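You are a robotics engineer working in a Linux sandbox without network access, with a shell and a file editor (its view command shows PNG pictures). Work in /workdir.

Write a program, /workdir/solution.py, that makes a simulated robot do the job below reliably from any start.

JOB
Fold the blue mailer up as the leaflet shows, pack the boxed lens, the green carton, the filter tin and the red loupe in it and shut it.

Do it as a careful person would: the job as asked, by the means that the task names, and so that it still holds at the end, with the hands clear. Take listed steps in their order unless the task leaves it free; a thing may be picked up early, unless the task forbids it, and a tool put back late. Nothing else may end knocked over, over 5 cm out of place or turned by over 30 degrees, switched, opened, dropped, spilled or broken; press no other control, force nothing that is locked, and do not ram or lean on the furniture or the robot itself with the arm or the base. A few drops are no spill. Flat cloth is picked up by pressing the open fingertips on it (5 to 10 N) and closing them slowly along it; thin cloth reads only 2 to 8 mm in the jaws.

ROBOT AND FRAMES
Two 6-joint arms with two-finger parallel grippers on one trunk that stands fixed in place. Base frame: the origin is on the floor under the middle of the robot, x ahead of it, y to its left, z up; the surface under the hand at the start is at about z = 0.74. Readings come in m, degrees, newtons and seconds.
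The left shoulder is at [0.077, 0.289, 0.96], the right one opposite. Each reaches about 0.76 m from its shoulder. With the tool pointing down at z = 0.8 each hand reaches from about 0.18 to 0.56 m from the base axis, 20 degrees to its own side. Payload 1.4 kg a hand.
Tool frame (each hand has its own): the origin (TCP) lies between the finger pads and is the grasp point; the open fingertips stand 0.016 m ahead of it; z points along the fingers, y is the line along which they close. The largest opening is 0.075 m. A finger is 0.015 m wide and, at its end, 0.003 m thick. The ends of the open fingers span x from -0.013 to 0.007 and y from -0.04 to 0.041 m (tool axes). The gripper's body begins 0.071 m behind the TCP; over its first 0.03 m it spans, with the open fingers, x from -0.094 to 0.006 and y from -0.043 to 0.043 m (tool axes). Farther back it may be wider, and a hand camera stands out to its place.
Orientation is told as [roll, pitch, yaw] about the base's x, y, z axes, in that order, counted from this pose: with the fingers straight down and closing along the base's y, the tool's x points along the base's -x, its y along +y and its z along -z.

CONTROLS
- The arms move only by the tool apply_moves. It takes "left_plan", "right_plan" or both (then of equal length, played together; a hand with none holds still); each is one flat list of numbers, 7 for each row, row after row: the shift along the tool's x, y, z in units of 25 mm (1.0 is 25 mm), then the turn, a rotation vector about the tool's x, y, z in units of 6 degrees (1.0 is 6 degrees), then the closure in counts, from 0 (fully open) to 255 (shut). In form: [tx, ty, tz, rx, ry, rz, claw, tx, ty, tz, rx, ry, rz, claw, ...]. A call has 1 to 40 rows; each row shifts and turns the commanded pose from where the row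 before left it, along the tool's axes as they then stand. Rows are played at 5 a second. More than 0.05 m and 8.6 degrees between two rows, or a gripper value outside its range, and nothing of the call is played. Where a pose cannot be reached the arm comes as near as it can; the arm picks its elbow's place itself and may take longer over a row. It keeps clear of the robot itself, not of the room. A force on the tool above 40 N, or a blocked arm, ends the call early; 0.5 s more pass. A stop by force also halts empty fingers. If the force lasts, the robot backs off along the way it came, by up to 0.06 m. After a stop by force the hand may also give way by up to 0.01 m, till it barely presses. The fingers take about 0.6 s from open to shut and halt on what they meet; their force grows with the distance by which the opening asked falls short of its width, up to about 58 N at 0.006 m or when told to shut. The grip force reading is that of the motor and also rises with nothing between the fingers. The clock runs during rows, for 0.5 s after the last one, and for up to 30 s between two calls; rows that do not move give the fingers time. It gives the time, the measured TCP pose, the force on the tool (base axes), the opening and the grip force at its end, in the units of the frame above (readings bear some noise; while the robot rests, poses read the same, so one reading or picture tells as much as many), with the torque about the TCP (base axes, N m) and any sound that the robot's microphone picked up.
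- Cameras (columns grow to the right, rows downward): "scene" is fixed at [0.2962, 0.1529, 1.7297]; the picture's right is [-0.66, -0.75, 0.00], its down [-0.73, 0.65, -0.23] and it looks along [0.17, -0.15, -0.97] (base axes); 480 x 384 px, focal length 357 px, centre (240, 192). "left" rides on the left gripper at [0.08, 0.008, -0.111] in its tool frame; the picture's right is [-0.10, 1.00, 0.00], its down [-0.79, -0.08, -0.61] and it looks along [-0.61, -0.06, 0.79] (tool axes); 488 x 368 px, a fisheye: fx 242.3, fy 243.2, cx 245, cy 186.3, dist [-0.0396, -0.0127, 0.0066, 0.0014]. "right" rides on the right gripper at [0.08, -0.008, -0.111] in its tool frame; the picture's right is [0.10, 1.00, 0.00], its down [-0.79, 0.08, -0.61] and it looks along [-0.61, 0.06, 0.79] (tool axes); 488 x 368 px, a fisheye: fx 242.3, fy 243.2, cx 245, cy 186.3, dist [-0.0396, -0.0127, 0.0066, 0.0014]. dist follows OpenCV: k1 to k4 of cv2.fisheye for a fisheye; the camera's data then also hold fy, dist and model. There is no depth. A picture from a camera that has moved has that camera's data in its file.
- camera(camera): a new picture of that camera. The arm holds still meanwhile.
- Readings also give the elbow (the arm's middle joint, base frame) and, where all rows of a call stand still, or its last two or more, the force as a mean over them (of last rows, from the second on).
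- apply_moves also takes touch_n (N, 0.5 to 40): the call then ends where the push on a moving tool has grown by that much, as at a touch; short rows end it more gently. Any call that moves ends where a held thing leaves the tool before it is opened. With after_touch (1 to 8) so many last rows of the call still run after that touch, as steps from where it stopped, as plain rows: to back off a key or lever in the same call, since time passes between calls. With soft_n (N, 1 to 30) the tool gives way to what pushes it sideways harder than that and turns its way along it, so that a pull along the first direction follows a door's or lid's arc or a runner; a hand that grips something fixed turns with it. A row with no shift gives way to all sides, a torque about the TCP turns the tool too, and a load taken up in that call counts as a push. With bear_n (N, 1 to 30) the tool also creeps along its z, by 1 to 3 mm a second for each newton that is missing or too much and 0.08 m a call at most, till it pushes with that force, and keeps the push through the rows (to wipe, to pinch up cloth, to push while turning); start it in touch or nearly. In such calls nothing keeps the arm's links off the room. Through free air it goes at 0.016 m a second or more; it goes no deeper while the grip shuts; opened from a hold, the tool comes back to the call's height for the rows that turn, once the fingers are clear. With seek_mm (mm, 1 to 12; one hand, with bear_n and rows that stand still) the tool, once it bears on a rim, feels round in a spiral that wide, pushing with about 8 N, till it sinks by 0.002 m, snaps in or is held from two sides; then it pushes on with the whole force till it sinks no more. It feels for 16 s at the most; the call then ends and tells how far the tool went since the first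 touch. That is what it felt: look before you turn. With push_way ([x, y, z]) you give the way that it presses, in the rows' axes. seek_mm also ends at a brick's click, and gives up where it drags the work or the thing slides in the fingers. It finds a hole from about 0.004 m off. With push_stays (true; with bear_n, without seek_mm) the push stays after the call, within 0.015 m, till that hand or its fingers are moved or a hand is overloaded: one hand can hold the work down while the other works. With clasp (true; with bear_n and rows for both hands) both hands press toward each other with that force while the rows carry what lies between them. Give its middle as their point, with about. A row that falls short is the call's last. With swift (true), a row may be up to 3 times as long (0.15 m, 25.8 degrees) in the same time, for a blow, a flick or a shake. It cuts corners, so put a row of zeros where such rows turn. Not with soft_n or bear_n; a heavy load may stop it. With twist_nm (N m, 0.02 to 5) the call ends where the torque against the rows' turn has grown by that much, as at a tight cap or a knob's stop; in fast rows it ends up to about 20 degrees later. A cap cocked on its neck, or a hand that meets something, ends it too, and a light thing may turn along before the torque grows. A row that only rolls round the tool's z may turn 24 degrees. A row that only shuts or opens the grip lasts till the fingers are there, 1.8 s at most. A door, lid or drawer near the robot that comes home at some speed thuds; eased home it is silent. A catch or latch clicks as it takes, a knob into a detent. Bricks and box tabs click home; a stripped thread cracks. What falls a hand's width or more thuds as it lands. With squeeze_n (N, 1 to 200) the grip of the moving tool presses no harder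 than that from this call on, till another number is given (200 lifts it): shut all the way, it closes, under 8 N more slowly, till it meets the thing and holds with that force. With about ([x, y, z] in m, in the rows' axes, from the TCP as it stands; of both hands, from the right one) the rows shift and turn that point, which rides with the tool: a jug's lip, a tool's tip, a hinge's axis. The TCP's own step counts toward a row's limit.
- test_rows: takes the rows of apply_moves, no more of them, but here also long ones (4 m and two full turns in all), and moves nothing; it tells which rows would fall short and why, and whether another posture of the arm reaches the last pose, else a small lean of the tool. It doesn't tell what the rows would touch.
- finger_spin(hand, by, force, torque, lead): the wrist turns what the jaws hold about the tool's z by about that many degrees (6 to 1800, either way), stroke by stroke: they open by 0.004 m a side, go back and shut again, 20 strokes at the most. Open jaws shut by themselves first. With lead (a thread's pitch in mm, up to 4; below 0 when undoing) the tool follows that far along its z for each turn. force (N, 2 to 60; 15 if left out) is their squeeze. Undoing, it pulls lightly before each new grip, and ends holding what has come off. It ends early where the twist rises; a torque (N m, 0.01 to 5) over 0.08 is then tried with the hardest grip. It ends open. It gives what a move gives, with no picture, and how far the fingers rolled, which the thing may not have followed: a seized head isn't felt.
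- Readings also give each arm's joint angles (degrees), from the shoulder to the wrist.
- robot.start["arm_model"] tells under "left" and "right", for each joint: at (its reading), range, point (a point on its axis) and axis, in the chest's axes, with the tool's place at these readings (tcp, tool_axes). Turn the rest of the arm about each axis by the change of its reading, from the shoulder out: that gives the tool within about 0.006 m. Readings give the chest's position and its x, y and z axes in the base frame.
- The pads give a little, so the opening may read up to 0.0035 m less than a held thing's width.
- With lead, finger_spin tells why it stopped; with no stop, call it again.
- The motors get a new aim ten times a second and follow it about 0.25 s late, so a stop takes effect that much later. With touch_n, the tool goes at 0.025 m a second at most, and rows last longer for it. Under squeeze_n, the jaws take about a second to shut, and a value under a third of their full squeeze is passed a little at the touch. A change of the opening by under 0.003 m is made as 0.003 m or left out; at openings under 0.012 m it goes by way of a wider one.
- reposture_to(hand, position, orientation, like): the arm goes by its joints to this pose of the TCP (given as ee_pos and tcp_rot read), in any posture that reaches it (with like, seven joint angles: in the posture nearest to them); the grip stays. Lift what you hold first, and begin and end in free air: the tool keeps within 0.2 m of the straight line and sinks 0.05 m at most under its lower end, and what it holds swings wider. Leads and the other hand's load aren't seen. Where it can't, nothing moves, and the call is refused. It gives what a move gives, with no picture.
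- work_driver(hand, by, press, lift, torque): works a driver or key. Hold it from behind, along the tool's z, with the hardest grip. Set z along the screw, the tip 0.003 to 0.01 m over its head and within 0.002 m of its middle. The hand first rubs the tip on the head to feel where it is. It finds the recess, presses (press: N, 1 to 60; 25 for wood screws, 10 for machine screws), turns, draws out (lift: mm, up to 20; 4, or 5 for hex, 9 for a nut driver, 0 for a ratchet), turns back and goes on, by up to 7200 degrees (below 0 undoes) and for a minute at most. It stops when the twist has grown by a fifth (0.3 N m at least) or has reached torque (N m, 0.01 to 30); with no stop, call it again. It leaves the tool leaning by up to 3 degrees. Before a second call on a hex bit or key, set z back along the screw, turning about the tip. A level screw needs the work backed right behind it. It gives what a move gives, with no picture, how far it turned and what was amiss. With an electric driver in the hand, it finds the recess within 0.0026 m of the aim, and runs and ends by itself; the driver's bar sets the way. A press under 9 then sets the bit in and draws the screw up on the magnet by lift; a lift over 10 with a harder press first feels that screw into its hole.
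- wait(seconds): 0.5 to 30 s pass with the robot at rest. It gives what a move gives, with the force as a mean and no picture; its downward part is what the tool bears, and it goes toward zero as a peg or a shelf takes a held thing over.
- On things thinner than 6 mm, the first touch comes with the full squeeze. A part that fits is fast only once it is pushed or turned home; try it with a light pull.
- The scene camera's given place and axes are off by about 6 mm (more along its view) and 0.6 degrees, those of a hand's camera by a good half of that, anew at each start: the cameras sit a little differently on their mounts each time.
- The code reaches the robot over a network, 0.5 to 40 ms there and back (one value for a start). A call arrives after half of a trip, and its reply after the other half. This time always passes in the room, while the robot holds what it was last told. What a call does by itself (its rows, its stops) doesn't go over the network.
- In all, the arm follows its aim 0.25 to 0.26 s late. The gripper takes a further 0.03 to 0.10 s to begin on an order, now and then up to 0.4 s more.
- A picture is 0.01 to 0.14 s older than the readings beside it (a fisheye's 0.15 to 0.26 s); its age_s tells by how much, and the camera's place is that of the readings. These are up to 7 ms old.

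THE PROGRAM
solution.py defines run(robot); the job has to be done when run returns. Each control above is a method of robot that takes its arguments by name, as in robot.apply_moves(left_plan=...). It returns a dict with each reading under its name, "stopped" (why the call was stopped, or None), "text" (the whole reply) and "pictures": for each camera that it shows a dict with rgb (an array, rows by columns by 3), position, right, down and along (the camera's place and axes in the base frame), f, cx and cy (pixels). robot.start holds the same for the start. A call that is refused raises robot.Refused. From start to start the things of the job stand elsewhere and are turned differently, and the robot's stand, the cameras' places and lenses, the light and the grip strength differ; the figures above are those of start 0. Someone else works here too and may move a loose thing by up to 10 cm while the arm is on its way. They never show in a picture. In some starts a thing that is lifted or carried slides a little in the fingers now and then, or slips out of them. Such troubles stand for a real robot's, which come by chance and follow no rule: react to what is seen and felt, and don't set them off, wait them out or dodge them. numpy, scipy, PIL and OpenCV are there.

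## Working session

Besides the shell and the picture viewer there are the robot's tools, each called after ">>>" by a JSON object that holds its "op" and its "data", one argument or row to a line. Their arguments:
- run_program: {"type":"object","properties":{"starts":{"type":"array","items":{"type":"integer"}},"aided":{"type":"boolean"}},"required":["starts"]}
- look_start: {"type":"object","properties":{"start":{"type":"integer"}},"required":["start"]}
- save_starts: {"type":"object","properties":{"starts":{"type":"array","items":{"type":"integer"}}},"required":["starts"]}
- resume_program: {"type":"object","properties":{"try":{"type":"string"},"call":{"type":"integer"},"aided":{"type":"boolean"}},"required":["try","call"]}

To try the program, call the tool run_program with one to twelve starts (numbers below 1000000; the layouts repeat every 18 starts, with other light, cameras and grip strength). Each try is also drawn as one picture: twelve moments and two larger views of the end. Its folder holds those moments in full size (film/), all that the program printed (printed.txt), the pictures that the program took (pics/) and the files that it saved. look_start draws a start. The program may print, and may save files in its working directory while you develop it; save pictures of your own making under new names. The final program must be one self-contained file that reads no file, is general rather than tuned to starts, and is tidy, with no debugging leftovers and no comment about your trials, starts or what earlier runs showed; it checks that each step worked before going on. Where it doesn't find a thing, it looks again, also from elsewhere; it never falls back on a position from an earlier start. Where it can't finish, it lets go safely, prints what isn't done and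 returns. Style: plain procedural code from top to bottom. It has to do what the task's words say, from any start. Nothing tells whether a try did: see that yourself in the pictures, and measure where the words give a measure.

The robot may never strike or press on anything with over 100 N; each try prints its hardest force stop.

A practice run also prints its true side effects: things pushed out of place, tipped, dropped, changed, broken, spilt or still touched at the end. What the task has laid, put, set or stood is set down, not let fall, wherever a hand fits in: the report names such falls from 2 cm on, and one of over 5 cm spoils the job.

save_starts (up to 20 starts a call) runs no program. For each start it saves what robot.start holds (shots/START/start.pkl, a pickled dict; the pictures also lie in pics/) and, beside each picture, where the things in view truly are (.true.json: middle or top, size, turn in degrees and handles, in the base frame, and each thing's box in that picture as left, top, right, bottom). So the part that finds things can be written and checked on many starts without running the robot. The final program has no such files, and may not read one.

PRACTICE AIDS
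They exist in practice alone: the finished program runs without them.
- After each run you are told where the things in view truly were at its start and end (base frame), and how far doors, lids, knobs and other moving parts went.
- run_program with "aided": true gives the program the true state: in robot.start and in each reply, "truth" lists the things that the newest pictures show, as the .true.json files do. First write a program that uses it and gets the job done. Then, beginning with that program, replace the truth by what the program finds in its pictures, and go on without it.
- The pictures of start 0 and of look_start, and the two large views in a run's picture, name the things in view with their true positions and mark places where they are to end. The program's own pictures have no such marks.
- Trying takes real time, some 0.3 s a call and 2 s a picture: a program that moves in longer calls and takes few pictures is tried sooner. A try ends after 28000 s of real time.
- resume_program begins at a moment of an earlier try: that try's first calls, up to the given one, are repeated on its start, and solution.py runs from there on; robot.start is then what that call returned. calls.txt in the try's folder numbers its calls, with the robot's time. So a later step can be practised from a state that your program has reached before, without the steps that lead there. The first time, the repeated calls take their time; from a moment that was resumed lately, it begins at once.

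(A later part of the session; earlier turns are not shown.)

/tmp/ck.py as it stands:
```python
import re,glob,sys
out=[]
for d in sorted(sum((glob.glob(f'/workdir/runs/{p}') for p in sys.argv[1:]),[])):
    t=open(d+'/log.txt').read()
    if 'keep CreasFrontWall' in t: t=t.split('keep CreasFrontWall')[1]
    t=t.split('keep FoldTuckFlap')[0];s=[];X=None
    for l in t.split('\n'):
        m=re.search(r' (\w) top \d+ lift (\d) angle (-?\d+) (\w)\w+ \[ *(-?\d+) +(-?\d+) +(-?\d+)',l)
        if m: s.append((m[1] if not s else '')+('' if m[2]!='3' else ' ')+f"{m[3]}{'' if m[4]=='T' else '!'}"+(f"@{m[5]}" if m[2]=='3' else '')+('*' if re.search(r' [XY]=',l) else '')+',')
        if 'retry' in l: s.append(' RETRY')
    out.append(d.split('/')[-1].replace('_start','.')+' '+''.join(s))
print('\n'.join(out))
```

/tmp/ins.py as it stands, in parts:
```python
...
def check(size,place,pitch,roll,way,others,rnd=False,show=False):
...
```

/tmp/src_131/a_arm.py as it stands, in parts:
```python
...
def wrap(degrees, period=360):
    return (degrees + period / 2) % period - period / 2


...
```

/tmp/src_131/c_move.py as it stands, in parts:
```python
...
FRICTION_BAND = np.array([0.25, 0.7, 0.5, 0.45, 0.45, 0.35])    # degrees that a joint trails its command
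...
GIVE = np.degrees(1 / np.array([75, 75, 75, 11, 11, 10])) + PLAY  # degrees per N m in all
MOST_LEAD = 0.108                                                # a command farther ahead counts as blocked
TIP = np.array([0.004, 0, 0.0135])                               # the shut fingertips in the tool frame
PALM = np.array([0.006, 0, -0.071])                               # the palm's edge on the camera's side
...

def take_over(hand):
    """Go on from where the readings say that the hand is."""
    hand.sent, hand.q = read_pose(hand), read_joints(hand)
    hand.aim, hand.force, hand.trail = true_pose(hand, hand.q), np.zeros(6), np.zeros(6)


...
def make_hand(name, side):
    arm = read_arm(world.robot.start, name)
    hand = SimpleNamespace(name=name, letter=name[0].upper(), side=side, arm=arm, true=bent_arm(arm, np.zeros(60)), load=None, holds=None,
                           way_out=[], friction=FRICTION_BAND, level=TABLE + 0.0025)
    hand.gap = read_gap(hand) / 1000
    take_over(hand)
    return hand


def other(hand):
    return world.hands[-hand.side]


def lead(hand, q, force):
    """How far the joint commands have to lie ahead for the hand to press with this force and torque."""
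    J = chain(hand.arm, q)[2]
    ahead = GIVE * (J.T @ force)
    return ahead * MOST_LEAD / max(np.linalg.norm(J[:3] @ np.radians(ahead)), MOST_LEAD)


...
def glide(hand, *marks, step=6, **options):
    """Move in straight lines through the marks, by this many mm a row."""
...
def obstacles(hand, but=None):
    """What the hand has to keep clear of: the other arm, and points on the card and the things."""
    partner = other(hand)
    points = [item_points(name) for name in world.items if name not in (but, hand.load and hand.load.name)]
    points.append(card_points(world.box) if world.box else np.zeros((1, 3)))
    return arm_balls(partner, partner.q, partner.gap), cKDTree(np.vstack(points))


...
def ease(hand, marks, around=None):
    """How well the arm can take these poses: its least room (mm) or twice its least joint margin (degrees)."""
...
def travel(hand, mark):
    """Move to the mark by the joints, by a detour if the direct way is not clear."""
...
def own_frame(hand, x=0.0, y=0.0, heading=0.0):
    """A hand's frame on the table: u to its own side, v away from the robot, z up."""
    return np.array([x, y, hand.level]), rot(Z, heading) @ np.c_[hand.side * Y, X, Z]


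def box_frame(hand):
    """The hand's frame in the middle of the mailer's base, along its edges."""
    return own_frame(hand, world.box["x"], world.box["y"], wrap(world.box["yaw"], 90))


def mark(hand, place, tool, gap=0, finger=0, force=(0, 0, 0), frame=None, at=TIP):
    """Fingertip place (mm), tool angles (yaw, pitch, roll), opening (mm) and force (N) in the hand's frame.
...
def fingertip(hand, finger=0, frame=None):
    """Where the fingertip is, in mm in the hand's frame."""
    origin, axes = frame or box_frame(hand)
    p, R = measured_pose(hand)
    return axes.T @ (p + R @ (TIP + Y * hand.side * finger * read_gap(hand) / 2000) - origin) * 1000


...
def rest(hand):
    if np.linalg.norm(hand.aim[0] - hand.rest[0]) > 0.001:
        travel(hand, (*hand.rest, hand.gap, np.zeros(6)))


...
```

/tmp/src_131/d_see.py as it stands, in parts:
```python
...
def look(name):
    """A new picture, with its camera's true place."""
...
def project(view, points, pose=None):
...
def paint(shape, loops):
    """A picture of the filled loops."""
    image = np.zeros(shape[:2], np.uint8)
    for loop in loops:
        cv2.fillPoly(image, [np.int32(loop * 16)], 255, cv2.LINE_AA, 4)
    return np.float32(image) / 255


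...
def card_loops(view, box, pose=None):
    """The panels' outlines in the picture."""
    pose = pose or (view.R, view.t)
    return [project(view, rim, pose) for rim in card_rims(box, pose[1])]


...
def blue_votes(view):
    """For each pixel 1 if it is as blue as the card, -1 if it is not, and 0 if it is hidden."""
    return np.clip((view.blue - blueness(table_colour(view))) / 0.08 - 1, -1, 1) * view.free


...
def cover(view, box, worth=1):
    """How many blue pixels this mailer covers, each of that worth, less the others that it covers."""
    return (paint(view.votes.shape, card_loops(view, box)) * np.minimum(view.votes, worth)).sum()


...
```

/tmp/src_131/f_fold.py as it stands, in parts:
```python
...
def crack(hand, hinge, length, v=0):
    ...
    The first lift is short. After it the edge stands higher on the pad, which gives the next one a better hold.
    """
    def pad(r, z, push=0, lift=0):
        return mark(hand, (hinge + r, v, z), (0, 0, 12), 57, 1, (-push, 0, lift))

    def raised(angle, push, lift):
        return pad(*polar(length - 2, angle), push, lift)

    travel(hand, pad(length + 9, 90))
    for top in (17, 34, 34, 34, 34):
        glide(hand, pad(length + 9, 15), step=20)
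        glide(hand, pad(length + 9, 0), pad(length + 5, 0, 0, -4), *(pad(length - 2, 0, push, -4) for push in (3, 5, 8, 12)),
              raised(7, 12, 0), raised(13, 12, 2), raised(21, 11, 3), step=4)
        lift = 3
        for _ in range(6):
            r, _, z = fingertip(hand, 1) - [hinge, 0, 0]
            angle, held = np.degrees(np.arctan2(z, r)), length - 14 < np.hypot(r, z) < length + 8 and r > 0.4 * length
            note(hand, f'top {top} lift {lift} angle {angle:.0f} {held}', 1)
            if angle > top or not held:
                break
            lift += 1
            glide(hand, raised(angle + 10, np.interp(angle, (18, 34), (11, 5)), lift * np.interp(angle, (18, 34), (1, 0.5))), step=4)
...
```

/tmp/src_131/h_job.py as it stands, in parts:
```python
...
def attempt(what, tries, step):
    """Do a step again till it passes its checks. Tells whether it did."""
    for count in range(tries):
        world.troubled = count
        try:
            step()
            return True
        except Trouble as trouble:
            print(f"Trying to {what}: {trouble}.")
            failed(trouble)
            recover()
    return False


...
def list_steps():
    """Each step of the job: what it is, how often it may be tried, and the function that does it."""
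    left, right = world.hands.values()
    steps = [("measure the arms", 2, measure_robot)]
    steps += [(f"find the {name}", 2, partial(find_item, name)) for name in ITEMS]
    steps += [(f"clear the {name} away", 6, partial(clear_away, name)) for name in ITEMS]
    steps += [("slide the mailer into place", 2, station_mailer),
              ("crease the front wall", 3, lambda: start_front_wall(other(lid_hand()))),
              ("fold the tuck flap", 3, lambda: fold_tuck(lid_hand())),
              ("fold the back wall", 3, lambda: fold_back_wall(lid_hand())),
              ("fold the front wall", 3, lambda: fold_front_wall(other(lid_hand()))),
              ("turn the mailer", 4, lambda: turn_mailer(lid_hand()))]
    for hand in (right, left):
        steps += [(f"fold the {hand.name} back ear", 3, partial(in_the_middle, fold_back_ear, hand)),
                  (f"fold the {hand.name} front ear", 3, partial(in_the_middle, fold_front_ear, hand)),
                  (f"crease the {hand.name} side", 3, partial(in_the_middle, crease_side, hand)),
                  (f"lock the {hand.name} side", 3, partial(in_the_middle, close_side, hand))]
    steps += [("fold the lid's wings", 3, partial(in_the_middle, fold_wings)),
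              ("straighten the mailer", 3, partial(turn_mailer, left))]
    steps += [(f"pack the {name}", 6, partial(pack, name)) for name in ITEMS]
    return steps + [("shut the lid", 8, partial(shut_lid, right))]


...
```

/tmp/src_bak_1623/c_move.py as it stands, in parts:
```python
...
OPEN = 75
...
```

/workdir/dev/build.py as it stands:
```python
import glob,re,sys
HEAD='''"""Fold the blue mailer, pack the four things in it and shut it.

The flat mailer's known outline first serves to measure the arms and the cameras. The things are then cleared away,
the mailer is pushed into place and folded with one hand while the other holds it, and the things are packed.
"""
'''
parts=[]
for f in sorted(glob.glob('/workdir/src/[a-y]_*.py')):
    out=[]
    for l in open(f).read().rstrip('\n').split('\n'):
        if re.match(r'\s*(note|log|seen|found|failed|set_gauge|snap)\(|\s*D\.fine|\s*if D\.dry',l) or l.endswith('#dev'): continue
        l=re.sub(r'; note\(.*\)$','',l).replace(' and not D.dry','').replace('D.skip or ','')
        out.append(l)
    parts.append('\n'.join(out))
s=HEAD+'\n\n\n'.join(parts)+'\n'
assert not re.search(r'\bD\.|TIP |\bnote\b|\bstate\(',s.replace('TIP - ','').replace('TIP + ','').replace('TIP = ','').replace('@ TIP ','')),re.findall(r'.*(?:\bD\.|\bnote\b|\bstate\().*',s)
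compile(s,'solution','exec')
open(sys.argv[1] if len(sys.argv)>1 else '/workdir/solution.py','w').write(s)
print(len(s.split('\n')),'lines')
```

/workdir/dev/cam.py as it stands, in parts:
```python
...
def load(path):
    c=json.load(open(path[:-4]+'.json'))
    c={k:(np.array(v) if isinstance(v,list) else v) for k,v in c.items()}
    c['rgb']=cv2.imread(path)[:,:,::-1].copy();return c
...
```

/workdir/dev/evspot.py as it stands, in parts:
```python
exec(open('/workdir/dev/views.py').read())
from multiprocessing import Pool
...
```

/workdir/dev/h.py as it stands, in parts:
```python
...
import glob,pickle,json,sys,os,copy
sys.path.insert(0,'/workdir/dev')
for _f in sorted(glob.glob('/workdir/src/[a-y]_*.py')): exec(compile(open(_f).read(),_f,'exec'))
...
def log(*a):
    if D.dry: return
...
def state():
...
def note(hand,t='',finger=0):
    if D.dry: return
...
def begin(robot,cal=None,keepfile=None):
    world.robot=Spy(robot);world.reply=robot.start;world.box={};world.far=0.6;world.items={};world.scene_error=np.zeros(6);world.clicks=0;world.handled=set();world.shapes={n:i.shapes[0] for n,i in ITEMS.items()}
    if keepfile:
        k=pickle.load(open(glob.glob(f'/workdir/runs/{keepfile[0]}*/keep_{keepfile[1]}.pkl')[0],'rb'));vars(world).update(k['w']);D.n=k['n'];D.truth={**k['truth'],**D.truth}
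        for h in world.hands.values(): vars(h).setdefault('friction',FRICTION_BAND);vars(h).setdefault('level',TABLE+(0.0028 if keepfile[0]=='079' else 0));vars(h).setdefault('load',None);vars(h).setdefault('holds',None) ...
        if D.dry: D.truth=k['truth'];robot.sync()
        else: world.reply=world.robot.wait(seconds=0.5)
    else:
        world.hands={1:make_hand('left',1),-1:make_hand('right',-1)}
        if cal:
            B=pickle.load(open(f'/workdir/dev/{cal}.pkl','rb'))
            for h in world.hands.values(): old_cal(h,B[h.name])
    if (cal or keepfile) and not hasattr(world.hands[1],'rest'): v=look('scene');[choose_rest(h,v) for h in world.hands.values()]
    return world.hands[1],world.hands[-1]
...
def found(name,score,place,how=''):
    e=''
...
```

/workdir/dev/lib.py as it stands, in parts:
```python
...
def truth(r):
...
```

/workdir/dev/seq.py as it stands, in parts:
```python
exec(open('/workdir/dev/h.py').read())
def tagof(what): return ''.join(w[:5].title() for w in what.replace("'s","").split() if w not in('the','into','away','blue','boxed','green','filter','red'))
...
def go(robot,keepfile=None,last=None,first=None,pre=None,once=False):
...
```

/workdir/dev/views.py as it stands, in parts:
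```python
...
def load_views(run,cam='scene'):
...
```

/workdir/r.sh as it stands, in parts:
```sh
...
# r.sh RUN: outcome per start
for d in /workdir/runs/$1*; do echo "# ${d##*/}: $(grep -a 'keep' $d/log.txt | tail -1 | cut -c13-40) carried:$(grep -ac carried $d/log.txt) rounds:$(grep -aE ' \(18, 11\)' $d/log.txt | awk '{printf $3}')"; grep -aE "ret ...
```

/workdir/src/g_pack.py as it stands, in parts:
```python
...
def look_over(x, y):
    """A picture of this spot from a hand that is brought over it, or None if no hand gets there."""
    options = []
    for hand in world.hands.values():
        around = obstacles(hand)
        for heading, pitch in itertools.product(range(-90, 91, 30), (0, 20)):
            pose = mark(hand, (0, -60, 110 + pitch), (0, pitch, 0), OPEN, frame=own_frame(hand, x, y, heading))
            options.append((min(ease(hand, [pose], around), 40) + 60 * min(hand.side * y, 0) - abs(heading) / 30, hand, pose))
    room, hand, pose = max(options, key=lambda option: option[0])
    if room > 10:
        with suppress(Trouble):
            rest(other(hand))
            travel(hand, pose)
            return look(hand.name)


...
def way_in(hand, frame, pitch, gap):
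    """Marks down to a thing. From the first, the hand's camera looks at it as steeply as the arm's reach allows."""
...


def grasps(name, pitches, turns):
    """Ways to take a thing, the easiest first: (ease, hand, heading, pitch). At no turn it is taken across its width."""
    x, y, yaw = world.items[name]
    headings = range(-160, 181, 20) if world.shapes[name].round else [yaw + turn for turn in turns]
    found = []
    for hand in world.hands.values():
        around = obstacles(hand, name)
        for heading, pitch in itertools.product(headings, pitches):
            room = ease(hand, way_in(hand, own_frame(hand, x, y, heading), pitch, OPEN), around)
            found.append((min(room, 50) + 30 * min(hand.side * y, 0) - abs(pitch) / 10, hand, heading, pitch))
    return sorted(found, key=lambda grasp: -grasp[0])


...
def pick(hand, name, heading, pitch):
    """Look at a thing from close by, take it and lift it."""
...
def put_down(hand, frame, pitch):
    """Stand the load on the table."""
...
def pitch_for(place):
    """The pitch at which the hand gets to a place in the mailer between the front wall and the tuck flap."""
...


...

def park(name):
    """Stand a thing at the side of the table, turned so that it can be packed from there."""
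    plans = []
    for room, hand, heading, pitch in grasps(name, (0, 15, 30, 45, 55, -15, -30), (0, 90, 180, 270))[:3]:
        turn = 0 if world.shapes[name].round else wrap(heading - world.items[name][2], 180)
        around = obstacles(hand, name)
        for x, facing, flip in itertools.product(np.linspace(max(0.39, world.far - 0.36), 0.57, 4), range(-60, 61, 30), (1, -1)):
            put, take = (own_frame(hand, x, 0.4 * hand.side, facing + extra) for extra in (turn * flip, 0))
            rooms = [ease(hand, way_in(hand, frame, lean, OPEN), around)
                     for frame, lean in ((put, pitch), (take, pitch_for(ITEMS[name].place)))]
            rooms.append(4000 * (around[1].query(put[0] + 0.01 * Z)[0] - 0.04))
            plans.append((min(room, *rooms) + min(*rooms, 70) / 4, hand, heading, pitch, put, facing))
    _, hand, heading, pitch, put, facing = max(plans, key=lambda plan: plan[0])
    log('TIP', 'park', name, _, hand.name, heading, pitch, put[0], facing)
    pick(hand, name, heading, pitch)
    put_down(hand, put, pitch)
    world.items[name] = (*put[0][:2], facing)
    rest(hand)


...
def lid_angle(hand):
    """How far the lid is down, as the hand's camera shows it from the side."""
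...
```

```bash
cd /workdir && python3 - <<'E'
import sys
sys.path.insert(0,'/workdir/dev');from ed import *
f='src/g_pack.py'
sub(f,'''            found.append((min(room, 50) + 30 * min(hand.side * y, 0) - abs(pitch) / 10, hand, heading, pitch))''',
'''            failures = world.tried.count((hand.side, round(heading / 30), pitch))
            found.append((min(room, 50) + 30 * min(hand.side * y, 0) - abs(pitch) / 10 - 4 * failures ** 2, hand, heading, pitch))''')
sub(f,'''    rest(other(hand))
    travel(hand, way_in(hand, own_frame(hand, x, y, heading), pitch, OPEN)[0])''','''    world.tried.append((hand.side, round(heading / 30), pitch))
    rest(other(hand))
    travel(hand, way_in(hand, own_frame(hand, x, y, heading), pitch, OPEN)[0])''')
fun(f,'park','''def park(name):
    """Stand a thing at the side of the table, turned so that it can be packed from there."""
    plans, places = [], np.linspace(max(0.39, world.far - 0.36), 0.57, 4)
    for room, hand, heading, pitch in grasps(name, (0, 15, 30, 45, 55, -15, -30), (0, 90, 180, 270))[:3]:
        turn = 0 if world.shapes[name].round else wrap(heading - world.items[name][2], 180)
        around = obstacles(hand, name)
        for x, facing, flip, tilt in itertools.product(places, range(-60, 91, 30), (1, -1), (0, 12) if pitch < 0 else (0,)):
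            put, take = (own_frame(hand, x, 0.4 * hand.side, facing + extra) for extra in (turn * flip, 0))
            rooms = [ease(hand, way_in(hand, frame, lean, OPEN), around)
                     for frame, lean in ((put, pitch + tilt), (take, pitch_for(ITEMS[name].place)))]
            rooms.append(4000 * (around[1].query(put[0] + 0.01 * Z)[0] - 0.04))
            plans.append((min(room, *rooms) + min(*rooms, 70) / 4 - tilt / 2, hand, heading, pitch, put, tilt, facing))
    _, hand, heading, pitch, put, tilt, facing = max(plans, key=lambda plan: plan[0])
    log('TIP', 'park', name, _, hand.name, heading, pitch, put[0], tilt, facing)
    pick(hand, name, heading, pitch)
    put_down(hand, put, pitch + tilt)
    world.items[name] = (*put[0][:2], facing)
    rest(hand)
''')
sub('src/h_job.py','''    for count in range(tries):
        world.troubled = count''','''    world.tried = []
    for count in range(tries):
        world.troubled = count''')
f='src/c_move.py'
sub(f,'''MOST_LEAD = 0.108                                                # a command farther ahead counts as blocked
''','')
sub(f,'''way_out=[], friction=FRICTION_BAND, level=TABLE + 0.0025)''','''way_out=[], friction=FRICTION_BAND, level=TABLE + 0.0025, most_lead=MOST_LEAD)''')
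sub(f,'''TIP = np.array([0.004''','''MOST_LEAD = 0.108                                                # a command farther ahead counts as blocked
TIP = np.array([0.004''')
sub(f,'''    return ahead * MOST_LEAD / max(np.linalg.norm(J[:3] @ np.radians(ahead)), MOST_LEAD)''','''    return ahead * hand.most_lead / max(np.linalg.norm(J[:3] @ np.radians(ahead)), hand.most_lead)''')
sub(f,'''            take_over(hand)
            take_over(partner)
''','''            take_over(hand)
            take_over(partner)
            if "blocked" in why:
                hand.most_lead = max(hand.most_lead - 0.005, 0.9 * MOST_LEAD)
''')
f='src/f_fold.py'
sub(f,'''    travel(hand, pad(length + 9, 90))
    for top in (17, 34, 34, 34, 34):
        glide(hand, pad(length + 9, 15), step=20)
        glide(hand, pad(length + 9, 0), pad(length + 5, 0, 0, -4), *(pad(length - 2, 0, push, -4) for push in (3, 5, 8, 12)),
              raised(7, 12, 0), raised(13, 12, 2), raised(21, 11, 3), step=4)
''','''    def feel_edge():
        """The mailer may slide away from the push. The pad tells how far."""
        u, _, z = fingertip(hand, 1)
        slid = hinge + np.sqrt(max(length ** 2 - z ** 2, 0)) - u
        note(hand, f'edge slid {slid:.0f}', 1)
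        if 5 < slid < 20:
            x, y, _ = box_frame(hand)[1][:, 0] * (slid - 2) / 1000
            world.box.update(x=world.box["x"] - x, y=world.box["y"] - y)

    travel(hand, pad(length + 9, 90))
    for top in (17, 34, 34, 34, 34, 34):
        glide(hand, pad(length + 9, 15), step=20)
        glide(hand, pad(length + 9, 0), pad(length + 5, 0, 0, -4), *(pad(length - 2, 0, push, -4) for push in (3, 5, 8, 12)), step=4)
        feel_edge()
        glide(hand, pad(length - 2, 0, 12, -4), raised(7, 12, 0), raised(13, 12, 2), raised(21, 11, 3), step=4)
        feel_edge()
''')
sub('src/h_job.py','("fold the tuck flap", 3,','("fold the tuck flap", 4,')
sub('src/h_job.py','("crease the front wall", 3,','("crease the front wall", 4,')
sub('dev/h.py',"vars(h).setdefault('load',None);","vars(h).setdefault('load',None);vars(h).setdefault('most_lead',MOST_LEAD);")
E
grep -n "crack(" src/*.py | cut -c1-120; grep -h "TIP lid" runs/12[69]_start*/log.txt runs/13[02]_*/log.txt | cut -c5-110 | sed -E 's/ +/ /g' | awk '{print}' | sort | uniq | head -40 | paste - - 
```

```text
src/f_fold.py:24:def crack(hand, hinge, length, v=0):
src/f_fold.py:119:    crack(hand, 59, 58, 28)
src/f_fold.py:130:        crack(hand, 232, 51)
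lid 34 [8236, 9133, 8269, 8601, 9043, 9378, 9400] 	lid 34 [8330, 9429, 8573, 8848, 9251, 9563, 9671] 
lid 34 [8485, 9435, 8570, 8866, 9266, 9594, 9695] 	lid 34 [8575, 9658, 8798, 9075, 9497, 9834, 9912] 
lid 34 [8796, 9883, 8904, 9139, 9556, 9896, 10031] 	lid 34 [9042, 10210, 9131, 9323, 9699, 10016, 10139] 
lid 34 [9096, 10115, 9117, 9387, 9739, 10044, 10159] 	lid 34 [9135, 10122, 9150, 9430, 9824, 10148, 10279] 
lid 37 [8637, 9613, 8576, 8807, 9210, 9538, 9675] 	lid 37 [8812, 9899, 8881, 9063, 9467, 9798, 9937] 
lid 37 [8930, 10059, 8932, 9125, 9490, 9813, 9918] 	lid 70 [389, 310, 1513, 1959, 1870, 1830, 1831] 
lid 70 [470, 464, 1525, 2001, 1925, 1892, 1893] 	lid 70 [606, 190, 1395, 1801, 1678, 1632, 1646] 
lid 73 [379, 332, 1507, 1942, 1898, 1849, 1850] 	lid 73 [390, 306, 1377, 1869, 1844, 1846, 1851] 
lid 73 [7925, 8123, 9287, 9740, 9531, 9301, 9226] 	lid 73 [7978, 8281, 9556, 9971, 9735, 9518, 9446] wingR=102
lid 73 [8063, 8099, 9340, 9794, 9561, 9341, 9258] 	lid 73 [8316, 8695, 9989, 10392, 10165, 9942, 9866] 
lid 73 [8351, 8682, 10004, 10398, 10191, 9964, 9882] 	lid 73 [8358, 8606, 9827, 10301, 10115, 9920, 9842] 
lid 73 [8398, 8573, 9808, 10287, 10102, 9900, 9827] 	lid 73 [8520, 8889, 10175, 10611, 10408, 10183, 10103] 
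lid 73 [8533, 8827, 10136, 10542, 10510, 10259, 10181] 	lid 73 [942, 428, 1637, 2058, 1998, 1951, 1957] 
lid 76 [8361, 8503, 9625, 10077, 10137, 9920, 9842] 	lid 88 [8274, 9167, 8359, 8690, 9081, 9401, 9455] 
lid 91 [1015, 829, 924, 1128, 1530, 1869, 2021] 	lid 91 [163, -482, 645, 998, 1420, 1759, 1915] 
lid 91 [244, -476, 497, 971, 1325, 1616, 1719] 	lid 91 [331, -164, 770, 1156, 1542, 1863, 1990] 
lid 91 [428, -747, 449, 883, 1241, 1526, 1627] 	lid 91 [530, -472, 532, 986, 1350, 1650, 1761] 
lid 91 [554, 576, 610, 864, 1272, 1601, 1745] 	lid 91 [566, -611, 408, 737, 1127, 1434, 1562] 
lid 91 [645, -121, 694, 982, 1391, 1725, 1882] 	lid 91 [653, -74, 617, 1026, 1405, 1732, 1865] 
lid 91 [680, -634, 513, 926, 1296, 1597, 1704] 	lid 91 [72, -399, 605, 1075, 1450, 1762, 1893] 
```

```bash
cd /workdir && cat > /tmp/q.py <<'E'
exec(open('/workdir/dev/views.py').read())
def silh(view,lid): return paint(view.votes.shape,card_loops(view,dict(world.box,lid=lid,tuck=100 if lid>60 else 80)))
ims=[]
for run in sorted(glob.glob('/workdir/runs/12[69]_start*')+glob.glob('/workdir/runs/13[02]_start*')):
    run=run.split('/')[-1]
    if not glob.glob(f'/workdir/runs/{run}/keep_PackLoupe.pkl'): continue
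    world.far=pickle.load(open(f'/workdir/runs/{run}/keep_PackLoupe.pkl','rb'))['w']['far'];o=[]
    for v in load_views(run,('right',)):
        if v.tag!='ShutLid': continue
        world.box={**dict.fromkeys(PANELS,0),**v.prior}
        if not hasattr(v,'votes'): v.votes=blue_votes(v)
        corners=np.array([(world.far-0.44,-0.1),(world.far,-0.1),(world.far,0.45),(world.far-0.44,0.45)])
        rim=np.vstack([np.linspace(a,b,12) for a,b in zip(corners,np.roll(corners,-1,0))])
        table=paint(v.votes.shape,[project(v,np.c_[rim,np.full(len(rim),TABLE)])]);shut=silh(v,91)
        g={l:((silh(v,l)-shut).clip(0)*table*v.votes).sum() for l in range(1,92,3)};a={l:((silh(v,l)-shut).clip(0)*table*v.free).sum() for l in (73,79)}
        b=max(g,key=g.get);o.append(f"{b}/{v.truth['lid']:.0f}({g[73]/a[73]:+.1f},{g[79]/a[79]:+.1f})")
    print(run.replace('_start','.'),*list(dict.fromkeys(o))[:5],end=' | ')
E
python3 /tmp/q.py
```

```text
126.1907 91/91(-0.9,-0.8) 88/91(-0.8,-0.6) 91/91(-0.8,-0.8) 88/91(-0.9,-0.8) 91/91(-0.9,-0.9) | 126.57 73/70(+0.8,+0.7) 76/73(+0.5,+0.7) 73/73(+0.7,+0.7) 73/71(+0.7,+0.6) 73/71(+0.8,+0.7) | 126.58 73/71(+0.7,+0.6) 73/71(+0.8,+0.7) 91/91(-0.9,-0.9) | 126.59 91/91(-0.9,-0.9) | 126.60 91/91(-0.9,-0.9) | 126.61 91/91(-0.9,-0.9) | 126.63 91/91(-0.8,-0.8) | 126.64 91/91(-0.9,-0.9) | 126.66 91/91(-0.9,-0.9) | 126.68 91/91(-0.9,-0.9) | 129.57 70/70(+0.7,+0.6) 73/72(+0.6,+0.4) 73/72(+0.8,+0.7) 91/91(-0.9,-0.9) | 129.58 91/91(-0.9,-0.9) | 129.65 91/91(-1.0,-1.0) | 129.71 91/91(-0.9,-0.9) | 129.75 73/70(+0.7,+0.6) 70/70(+0.7,+0.6) 91/91(-0.9,-0.9) | 129.76 91/91(-0.9,-0.9) | 129.77 91/91(-0.9,-0.9) | 129.78 91/91(-0.9,-0.9) | 129.79 91/91(-0.9,-0.9) | 129.81 91/91(-0.9,-0.8) | 130.62 91/91(-0.9,-0.9) | 132.107 91/91(-0.9,-0.9) | 
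```

```bash
cd /workdir && python3 - <<'E'
import sys
sys.path.insert(0,'/workdir/dev');from ed import *
fun('src/g_pack.py','lid_angle','''def lid_angle(hand):
    """How far the lid is down. Seen from the side, a raised lid hides more of the table behind it than a shut one."""
    def outline(lid):
        return paint(view.votes.shape, card_loops(view, dict(world.box, lid=lid, tuck=100 if lid > 60 else 80)))

    travel(hand, mark(hand, (150, -20, 115), (90, 20, 0), OPEN))
    view = look(hand.name)
    corners = np.array([(world.far - back, y, TABLE) for back, y in ((0.44, -0.1), (0, -0.1), (0, 0.45), (0.44, 0.45))])
    table = paint(view.votes.shape, [project(view, np.vstack(np.linspace(corners, np.roll(corners, 1, 0), 12, axis=1)))])
    shut = outline(91)
    world.box["lid"] = max(range(91, 0, -3), key=lambda lid: ((outline(lid) - shut).clip(0) * table * view.votes).sum())
    log('TIP lid', world.box["lid"], state())
    return world.box["lid"]
''')
fun('src/d_see.py','cover','''def cover(view, box):
    """How many blue pixels this mailer covers, less the others that it covers."""
    return (paint(view.votes.shape, card_loops(view, box)) * view.votes).sum()
''')
E
cat > /tmp/q.py <<'E'
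exec(open('/workdir/dev/views.py').read())
travel=lambda *a:None
for run in ('126_start1907','129_start57','129_start75'):
    vars(world).update(pickle.load(open(f'/workdir/runs/{run}/keep_PackLoupe.pkl','rb'))['w']);o=[]
    for v in load_views(run,('right',)):
        if v.tag!='ShutLid': continue
        world.box={**dict.fromkeys(PANELS,0),**v.prior};look=lambda c:v;log=state=lambda *a:None
        if not hasattr(v,'votes'): v.votes=blue_votes(v)
        o.append(lid_angle(world.hands[-1]))
    print(run,o)
E
python3 /tmp/q.py; grep -A12 "pressed" runs/129_start57/log.txt | grep -E " off " | sed -E 's/ +/ /g' | cut -c5-70 | head -10 | paste - -
cat > solution.py <<'E'
exec(open('/workdir/dev/seq.py').read())
def run(robot): go(robot,last='FoldBackWall')
E
rm -rf /tmp/src_133; cp -r src /tmp/src_133
```

```text
126_start1907 [91, 88, 91, 91, 91, 88, 91, 91, 91, 91, 91, 88]
129_start57 [70, 70, 73, 73, 91]
129_start75 [73, 70, 91]
825 r off [ 1 -13 59] F [2 0 6] g70 o1 	826 r off [ 1 -13 59] F [1 0 3] g70 o2 
827 r off [ 0 -15 61] F [0 1 0] g70 o1 	828 r off [ 1 -21 62] F [0 0 0] g70 o1 
829 r off [ 2 -23 108] F [ 0 1 -1] g70 o1 lid=70 tuck=102	850 r off [ 2 -28 58] F [ 2 -1 9] g69 o0 tuck=97
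851 r off [ 2 -29 58] F [ 2 -2 7] g69 o2 	852 r off [ 2 -28 59] F [ 1 -2 2] g70 o1 
853 r off [ 2 -27 62] F [ 2 -1 2] g70 o1 tuck=94	854 r off [ 1 -24 107] F [0 0 0] g70 o1 lid=72 tuck=102
```

>>> {"op": "run_program", "data": {
  "starts": [104,106,110],
  "aided": true
}}

```text
start 104: the program ran to its end; ended at 631 s after 315 calls; force stops 0; side effects: none; picture: runs/133_start104/film.png
truly, at the start (base frame, m): blue mailer middle [0.432, -0.122, 0.741], turned 0.0 degrees; boxed lens middle [0.39, 0.236, 0.753], turned -85.0 degrees; blue mailer inside top [0.432, -0.118, 0.743], turned 0.0 degrees; green carton middle [0.289, 0.302, 0.751], turned -104.0 degrees; filter tin middle [0.349, -0.301, 0.75], turned 94.0 degrees; red loupe middle [0.322, -0.437, 0.754], turned 65.0 degrees; blue mailer left lid wing middle [0.328, 0.054, 0.741], turned to 0.0 degrees (shut 90.0, open 0.0); blue mailer left back ear middle [0.316, -0.035, 0.741], turned to 0.0 degrees (shut 90.0, open 0.0); blue mailer lid middle [0.432, 0.053, 0.741], turned to -0.0 degrees (shut 90.0, open 0.0); blue mailer left wall top middle [0.277, -0.122, 0.741], turned to -0.0 degrees (shut 90.0, open 0.0); blue mailer left inner wall middle [0.245, -0.122, 0.741], turned to -0.0 degrees (shut 90.0, open 0.0); blue mailer left outer wall middle [0.309, -0.122, 0.741], turned to -0.0 degrees (shut 90.0, open 0.0); blue mailer tuck flap middle [0.431, 0.135, 0.741], turned to -0.0 degrees (shut 90.0, open 0.0); blue mailer back wall middle [0.432, -0.034, 0.741], turned to -0.0 degrees (shut 90.0, open 0.0); blue mailer left front ear middle [0.316, -0.209, 0.741], turned to -0.0 degrees (shut 90.0, open 0.0); blue mailer front wall middle [0.432, -0.21, 0.741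], turned to 0.0 degrees (shut 90.0, open 0.0)
truly, at the end (base frame, m): blue mailer middle [0.384, -0.031, 0.741], turned -15.0 degrees; boxed lens middle [0.463, 0.39, 0.753], turned -31.0 degrees; blue mailer inside top [0.385, -0.028, 0.743], turned -15.0 degrees; green carton middle [0.264, 0.391, 0.751], turned -104.0 degrees; filter tin middle [0.442, -0.409, 0.75], turned -107.0 degrees; red loupe middle [0.322, -0.437, 0.754], turned 65.0 degrees; blue mailer left lid wing middle [0.307, 0.085, 0.853], turned to 0.1 degrees (shut 90.0, open 0.0); blue mailer tuck flap middle [0.405, 0.051, 0.916], turned to 85.5 degrees (shut 90.0, open 0.0); blue mailer front wall middle [0.362, -0.115, 0.75], turned to 17.2 degrees (shut 90.0, open 0.0); blue mailer lid middle [0.407, 0.059, 0.852], turned to 0.8 degrees (shut 90.0, open 0.0); blue mailer left back ear middle [0.288, 0.063, 0.768], turned to -0.0 degrees (shut 90.0, open 0.0); blue mailer right front ear middle [0.474, -0.143, 0.75], turned to 0.1 degrees (shut 90.0, open 0.0); blue mailer left front ear middle [0.25, -0.085, 0.75], turned to -0.0 degrees (shut 90.0, open 0.0); blue mailer back wall middle [0.401, 0.034, 0.769], turned to 72.5 degrees (shut 90.0, open 0.0); blue mailer right lid wing middle [0.507, 0.033, 0.853], turned to 1.1 degrees (shut 90.0, open 0.0); blue mailer left wall top middle [0.234, 0.007, 0.742], turned to -0.2 degrees (shut 90.0, open 0.0)
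truly, parts that move: blue mailer left lid wing turns from 90 (shut) to 0 (open) degrees: 0 at the start, 0 to 0.1 on the way, 0.1 at the end; blue mailer left back ear turns from 90 (shut) to 0 (open) degrees: 0 at the start, -0.1 to 0 on the way, -0 at the end; blue mailer lid turns from 90 (shut) to 0 (open) degrees: -0 at the start, -0 to 11.4 on the way, 0.8 at the end; blue mailer left wall top turns from 90 (shut) to 0 (open) degrees: -0 at the start, -0.2 to -0 on the way, -0.2 at the end; blue mailer left inner wall turns from 90 (shut) to 0 (open) degrees: -0 at the start, -0.2 to -0 on the way, -0.2 at the end; blue mailer left outer wall turns from 90 (shut) to 0 (open) degrees: -0 at the start, -0 to 0.1 on the way, 0.1 at the end; blue mailer tuck flap turns from 90 (shut) to 0 (open) degrees: -0 at the start, -0 to 164.3 on the way, 85.5 at the end; blue mailer back wall turns from 90 (shut) to 0 (open) degrees: -0 at the start, -0.2 to 132.8 on the way, 72.5 at the end
Trying to clear the green carton away: the green carton is no longer where it was.

start 106: the program ran to its end; ended at 698 s after 331 calls; force stops 0; side effects: none; picture: runs/133_start106/film.png
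truly, at the start (base frame, m): blue mailer middle [0.458, -0.103, 0.741], turned -117.0 degrees; boxed lens middle [0.385, 0.156, 0.753], turned -27.0 degrees; blue mailer inside top [0.462, -0.105, 0.743], turned -117.0 degrees; green carton middle [0.488, 0.23, 0.751], turned -111.0 degrees; filter tin middle [0.571, -0.542, 0.75], turned -114.0 degrees; red loupe middle [0.411, -0.41, 0.754], turned 66.0 degrees; blue mailer right inner wall middle [0.373, -0.269, 0.741], turned to 0.0 degrees (shut 90.0, open 0.0); blue mailer right wall top middle [0.387, -0.241, 0.741], turned to 0.0 degrees (shut 90.0, open 0.0); blue mailer right outer wall middle [0.402, -0.212, 0.741], turned to -0.0 degrees (shut 90.0, open 0.0); blue mailer right back ear middle [0.482, -0.246, 0.741], turned to 0.0 degrees (shut 90.0, open 0.0); blue mailer right front ear middle [0.328, -0.166, 0.741], turned to -0.0 degrees (shut 90.0, open 0.0); blue mailer front wall middle [0.38, -0.063, 0.741], turned to 0.0 degrees (shut 90.0, open 0.0); blue mailer left front ear middle [0.434, 0.04, 0.741], turned to -0.0 degrees (shut 90.0, open 0.0); blue mailer right lid wing middle [0.567, -0.275, 0.741], turned to 0.0 degrees (shut 90.0, open 0.0); blue mailer back wall middle [0.537, -0.143, 0.741], turned to -0.0 degrees (shut 90.0, open 0.0); blue mailer left outer wall middle [0.514, 0.006, 0.741], turned to -0.0 degrees (shut 90.0, open 0.0)
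truly, at the end (base frame, m): blue mailer middle [0.386, 0.029, 0.741], turned -169.0 degrees; boxed lens middle [0.389, 0.398, 0.753], turned 150.0 degrees; blue mailer inside top [0.387, 0.025, 0.743], turned -169.0 degrees; green carton middle [0.509, 0.401, 0.751], turned -89.0 degrees; filter tin middle [0.571, -0.542, 0.75], turned -114.0 degrees; red loupe middle [0.411, -0.41, 0.754], turned 66.0 degrees; blue mailer right lid wing middle [0.302, -0.085, 0.852], turned to 0.4 degrees (shut 90.0, open 0.0); blue mailer front wall middle [0.37, 0.114, 0.749], turned to 16.0 degrees (shut 90.0, open 0.0); blue mailer tuck flap middle [0.403, -0.06, 0.915], turned to 85.4 degrees (shut 90.0, open 0.0); blue mailer lid middle [0.403, -0.065, 0.851], turned to -0.4 degrees (shut 90.0, open 0.0); blue mailer right front ear middle [0.256, 0.091, 0.749], turned to -0.1 degrees (shut 90.0, open 0.0); blue mailer left front ear middle [0.484, 0.134, 0.749], turned to -0.0 degrees (shut 90.0, open 0.0); blue mailer right back ear middle [0.284, -0.059, 0.768], turned to -0.0 degrees (shut 90.0, open 0.0); blue mailer back wall middle [0.398, -0.038, 0.769], turned to 71.8 degrees (shut 90.0, open 0.0); blue mailer left lid wing middle [0.505, -0.047, 0.852], turned to 0.1 degrees (shut 90.0, open 0.0); blue mailer right outer wall middle [0.265, 0.006, 0.741], turned to -0.0 degrees (shut 90.0, open 0.0)
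truly, parts that move: blue mailer right inner wall turns from 90 (shut) to 0 (open) degrees: 0 at the start, -0.1 to 0 on the way, -0.1 at the end; blue mailer right wall top turns from 90 (shut) to 0 (open) degrees: 0 at the start, -0.2 to 0 on the way, -0.2 at the end; blue mailer right outer wall turns from 90 (shut) to 0 (open) degrees: -0 at the start, -1.1 to 0.1 on the way, -0 at the end; blue mailer right back ear turns from 90 (shut) to 0 (open) degrees: 0 at the start, -0.1 to 0 on the way, -0 at the end; blue mailer right front ear turns from 90 (shut) to 0 (open) degrees: -0 at the start, -0.1 to -0 on the way, -0.1 at the end; blue mailer front wall turns from 90 (shut) to 0 (open) degrees: 0 at the start, 0 to 39.6 on the way, 16 at the end; blue mailer left front ear turns from 90 (shut) to 0 (open) degrees: -0 at the start, -0 to -0 on the way, -0 at the end; blue mailer right lid wing turns from 90 (shut) to 0 (open) degrees: 0 at the start, 0 to 0.4 on the way, 0.4 at the end

start 110: the program ran to its end; ended at 662 s after 319 calls; force stops 0; side effects: none; picture: runs/133_start110/film.png
truly, at the start (base frame, m): blue mailer middle [0.338, -0.044, 0.741], turned -125.0 degrees; boxed lens middle [0.407, 0.303, 0.753], turned 112.0 degrees; blue mailer inside top [0.341, -0.046, 0.743], turned -125.0 degrees; green carton middle [0.207, 0.219, 0.751], turned -23.0 degrees; filter tin middle [0.294, -0.278, 0.75], turned -35.0 degrees; red loupe middle [0.27, -0.458, 0.754], turned -85.0 degrees; blue mailer right back ear middle [0.341, -0.189, 0.741], turned to 0.0 degrees (shut 90.0, open 0.0); blue mailer front wall middle [0.266, 0.007, 0.741], turned to 0.0 degrees (shut 90.0, open 0.0); blue mailer right wall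 top middle [0.248, -0.17, 0.741], turned to 0.0 degrees (shut 90.0, open 0.0); blue mailer right inner wall middle [0.23, -0.196, 0.741], turned to 0.0 degrees (shut 90.0, open 0.0); blue mailer right outer wall middle [0.267, -0.144, 0.741], turned to -0.0 degrees (shut 90.0, open 0.0); blue mailer right lid wing middle [0.421, -0.23, 0.741], turned to 0.0 degrees (shut 90.0, open 0.0); blue mailer left front ear middle [0.335, 0.101, 0.741], turned to -0.0 degrees (shut 90.0, open 0.0); blue mailer left outer wall middle [0.409, 0.056, 0.741], turned to -0.0 degrees (shut 90.0, open 0.0); blue mailer back wall middle [0.41, -0.095, 0.741], turned to -0.0 degrees (shut 90.0, open 0.0); blue mailer right front ear middle [0.2, -0.088, 0.741], turned to -0.0 degrees (shut 90.0, open 0.0)
truly, at the end (base frame, m): blue mailer middle [0.369, 0.021, 0.741], turned -172.0 degrees; boxed lens middle [0.387, 0.4, 0.753], turned 150.0 degrees; blue mailer inside top [0.37, 0.017, 0.743], turned -172.0 degrees; green carton middle [0.509, 0.404, 0.751], turned 90.0 degrees; filter tin middle [0.441, -0.405, 0.75], turned 84.0 degrees; red loupe middle [0.27, -0.458, 0.754], turned -85.0 degrees; blue mailer right lid wing middle [0.281, -0.092, 0.851], turned to 0.1 degrees (shut 90.0, open 0.0); blue mailer tuck flap middle [0.383, -0.074, 0.914], turned to 86.2 degrees (shut 90.0, open 0.0); blue mailer lid middle [0.383, -0.077, 0.85], turned to -0.0 degrees (shut 90.0, open 0.0); blue mailer front wall middle [0.357, 0.106, 0.75], turned to 17.3 degrees (shut 90.0, open 0.0); blue mailer right front ear middle [0.242, 0.089, 0.75], turned to -0.0 degrees (shut 90.0, open 0.0); blue mailer left front ear middle [0.472, 0.122, 0.75], turned to 0.2 degrees (shut 90.0,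 open 0.0); blue mailer right back ear middle [0.264, -0.064, 0.767], turned to 0.0 degrees (shut 90.0, open 0.0); blue mailer back wall middle [0.379, -0.048, 0.769], turned to 69.7 degrees (shut 90.0, open 0.0); blue mailer left lid wing middle [0.485, -0.063, 0.851], turned to 1.0 degrees (shut 90.0, open 0.0); blue mailer right outer wall middle [0.248, 0.003, 0.742], turned to 0.1 degrees (shut 90.0, open 0.0)
truly, parts that move: blue mailer right back ear turns from 90 (shut) to 0 (open) degrees: 0 at the start, 0 to 0.2 on the way, 0 at the end; blue mailer front wall turns from 90 (shut) to 0 (open) degrees: 0 at the start, 0 to 42.8 on the way, 17.3 at the end; blue mailer right wall top turns from 90 (shut) to 0 (open) degrees: 0 at the start, 0 to 0 on the way, -0 at the end; blue mailer right inner wall turns from 90 (shut) to 0 (open) degrees: 0 at the start, 0 to 0 on the way, 0 at the end; blue mailer right outer wall turns from 90 (shut) to 0 (open) degrees: -0 at the start, -0 to 0.4 on the way, 0.1 at the end; blue mailer right lid wing turns from 90 (shut) to 0 (open) degrees: 0 at the start, 0 to 0.1 on the way, 0.1 at the end; blue mailer left front ear turns from 90 (shut) to 0 (open) degrees: -0 at the start, -0 to 0.2 on the way, 0.2 at the end; blue mailer left outer wall turns from 90 (shut) to 0 (open) degrees: -0 at the start, -0 to 1 on the way, -0 at the end
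```

```bash
cd /workdir && python3 /tmp/ck.py '133_*'; for s in 104 106 110; do grep -oE "edge slid -?[0-9]+|tuck=1[67][0-9]|park [a-z ]+ -?[0-9]+" runs/133_start$s/log.txt | sed 's/edge slid //' | tr '\n' ' '; echo; done
```

```text
133.104 l 21@282, 21@278,45*,
133.106 r 24@278, 25@276,46,
133.110 r 23@276, 27@274,45,
park boxed lens 67 park green carton 34 park filter tin 66 -0 -1 1 -0 -1 -2 -1 15 tuck=164 
park boxed lens 67 park green carton 52 -0 -2 -0 -2 0 1 4 1 4 3 tuck=172 
park boxed lens 67 park green carton 21 park filter tin 53 -1 -3 -1 -1 5 3 5 4 tuck=172 
```

```bash
cd /workdir
cat > dev/lint.py <<'E'
import ast,re,builtins
s=open('/workdir/solution.py').read();t=ast.parse(s)
loads=[n.id for n in ast.walk(t) if isinstance(n,ast.Name) and isinstance(n.ctx,ast.Load)]
top=set()
for n in t.body:
    names=[n.name] if isinstance(n,(ast.FunctionDef,ast.ClassDef)) else [a.asname or a.name for a in n.names] if isinstance(n,(ast.Import,ast.ImportFrom)) else [x.id for x in ast.walk(n) if isinstance(x,ast.Name) and isinstance(x.ctx,ast.Store)] if isinstance(n,ast.Assign) else []
    for x in names:
        if x in top and isinstance(n,ast.FunctionDef): print('twice',x)
        top.add(x)
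        if x not in loads and x!='run': print('unused top',x)
for f in t.body:
    if not isinstance(f,ast.FunctionDef): continue
    st={n.id for n in ast.walk(f) if isinstance(n,ast.Name) and isinstance(n.ctx,ast.Store)}|{n.arg for n in ast.walk(f) if isinstance(n,ast.arg)}|{n.name for n in ast.walk(f) if isinstance(n,(ast.FunctionDef,ast.ExceptHandler)) and n is not f and n.name}
    ld={n.id for n in ast.walk(f) if isinstance(n,ast.Name) and isinstance(n.ctx,ast.Load)}
    if st-ld-{'_'}: print('unused in',f.name,st-ld-{'_'})
    if ld-st-top-set(dir(builtins)): print('UNDEFINED in',f.name,ld-st-top-set(dir(builtins)))
stored={n.attr for n in ast.walk(t) if isinstance(n,ast.Attribute) and isinstance(n.ctx,ast.Store)}|{k.arg for n in ast.walk(t) if isinstance(n,ast.Call) and getattr(n.func,'id','')=='SimpleNamespace' for k in n.keywords if k.arg}
print('attrs never read',stored-{n.attr for n in ast.walk(t) if isinstance(n,ast.Attribute) and isinstance(n.ctx,ast.Load)})
print('longest line',max(map(len,s.split('\n'))),'over 140:',sum(len(l)>140 for l in s.split('\n')))
print([l.strip()[:100] for l in s.split('\n') if re.search(r'(#|""").*\b(start|starts|run|runs|trial|tried|earlier|debug|test)\b',l)])
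E
python3 dev/build.py && python3 dev/lint.py
```

```text
2002 lines
unused top least_squares
attrs never read set()
longest line 148 over 140: 4
['"""Push the flat mailer to where both arms can fold it. A push that did not help is not tried again.', '"""Each step of the job: what it is, how often it may be tried, and the function that does it."""']
```

```bash
cd /workdir && grep -n "least_squares" src/*.py dev/*.py | head -20 && python3 dev/lint.py
```

```text
src/a_arm.py:11:from scipy.optimize import least_squares
dev/cal.py:3:from scipy.optimize import least_squares
dev/cal.py:38:    r=least_squares(res,np.zeros(NP),method='lm',max_nfev=400)
dev/solution_123.py:16:from scipy.optimize import least_squares
dev/solution_131.py:16:from scipy.optimize import least_squares
unused top least_squares
attrs never read set()
longest line 148 over 140: 4
['"""Push the flat mailer to where both arms can fold it. A push that did not help is not tried again.', '"""Each step of the job: what it is, how often it may be tried, and the function that does it."""']
```

```bash
cd /workdir && sed -i '/^from scipy.optimize import least_squares/d' src/a_arm.py && grep -q least_squares dev/h.py || echo "no lsq in h.py (fine)"; python3 dev/build.py && python3 dev/lint.py && awk 'length>140 {print FILENAME":"FNR": "$0}' src/*.py | cut -c1-220
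```

```text
no lsq in h.py (fine)
2001 lines
attrs never read set()
longest line 148 over 140: 4
['"""Push the flat mailer to where both arms can fold it. A push that did not help is not tried again.', '"""Each step of the job: what it is, how often it may be tried, and the function that does it."""']
src/c_move.py:46:         world.reply = world.robot.reposture_to(hand=hand.name, position=p.tolist(), orientation=turn.tolist(), like=list(map(float, joints)))
src/e_tpush.py:70:             options.append((min(ease(hand, raised, around), ease(hand, marks[1::4]) - 5, 22) - abs(turn) / 20 - abs(pitch - 25) / 10, hand, marks))
src/g_pack.py:144:     way = [(min(back, v - 6), z, lean) for back, z, lean in ((-27, 105, 50), (-23, 49, 49), (-15, 29, (49 + pitch) / 2), (11, 14, pitch + 2))]
src/g_pack.py:269:     stages = [(0, 105, 0, 42, 0, 2), (15, 110, 3, 40), (30, 114, 6, 38), (45, 117, 12, 38), (58, 120, 20, 38), (67, 120, 25, 38), (75, 118, 28, 38)]
```

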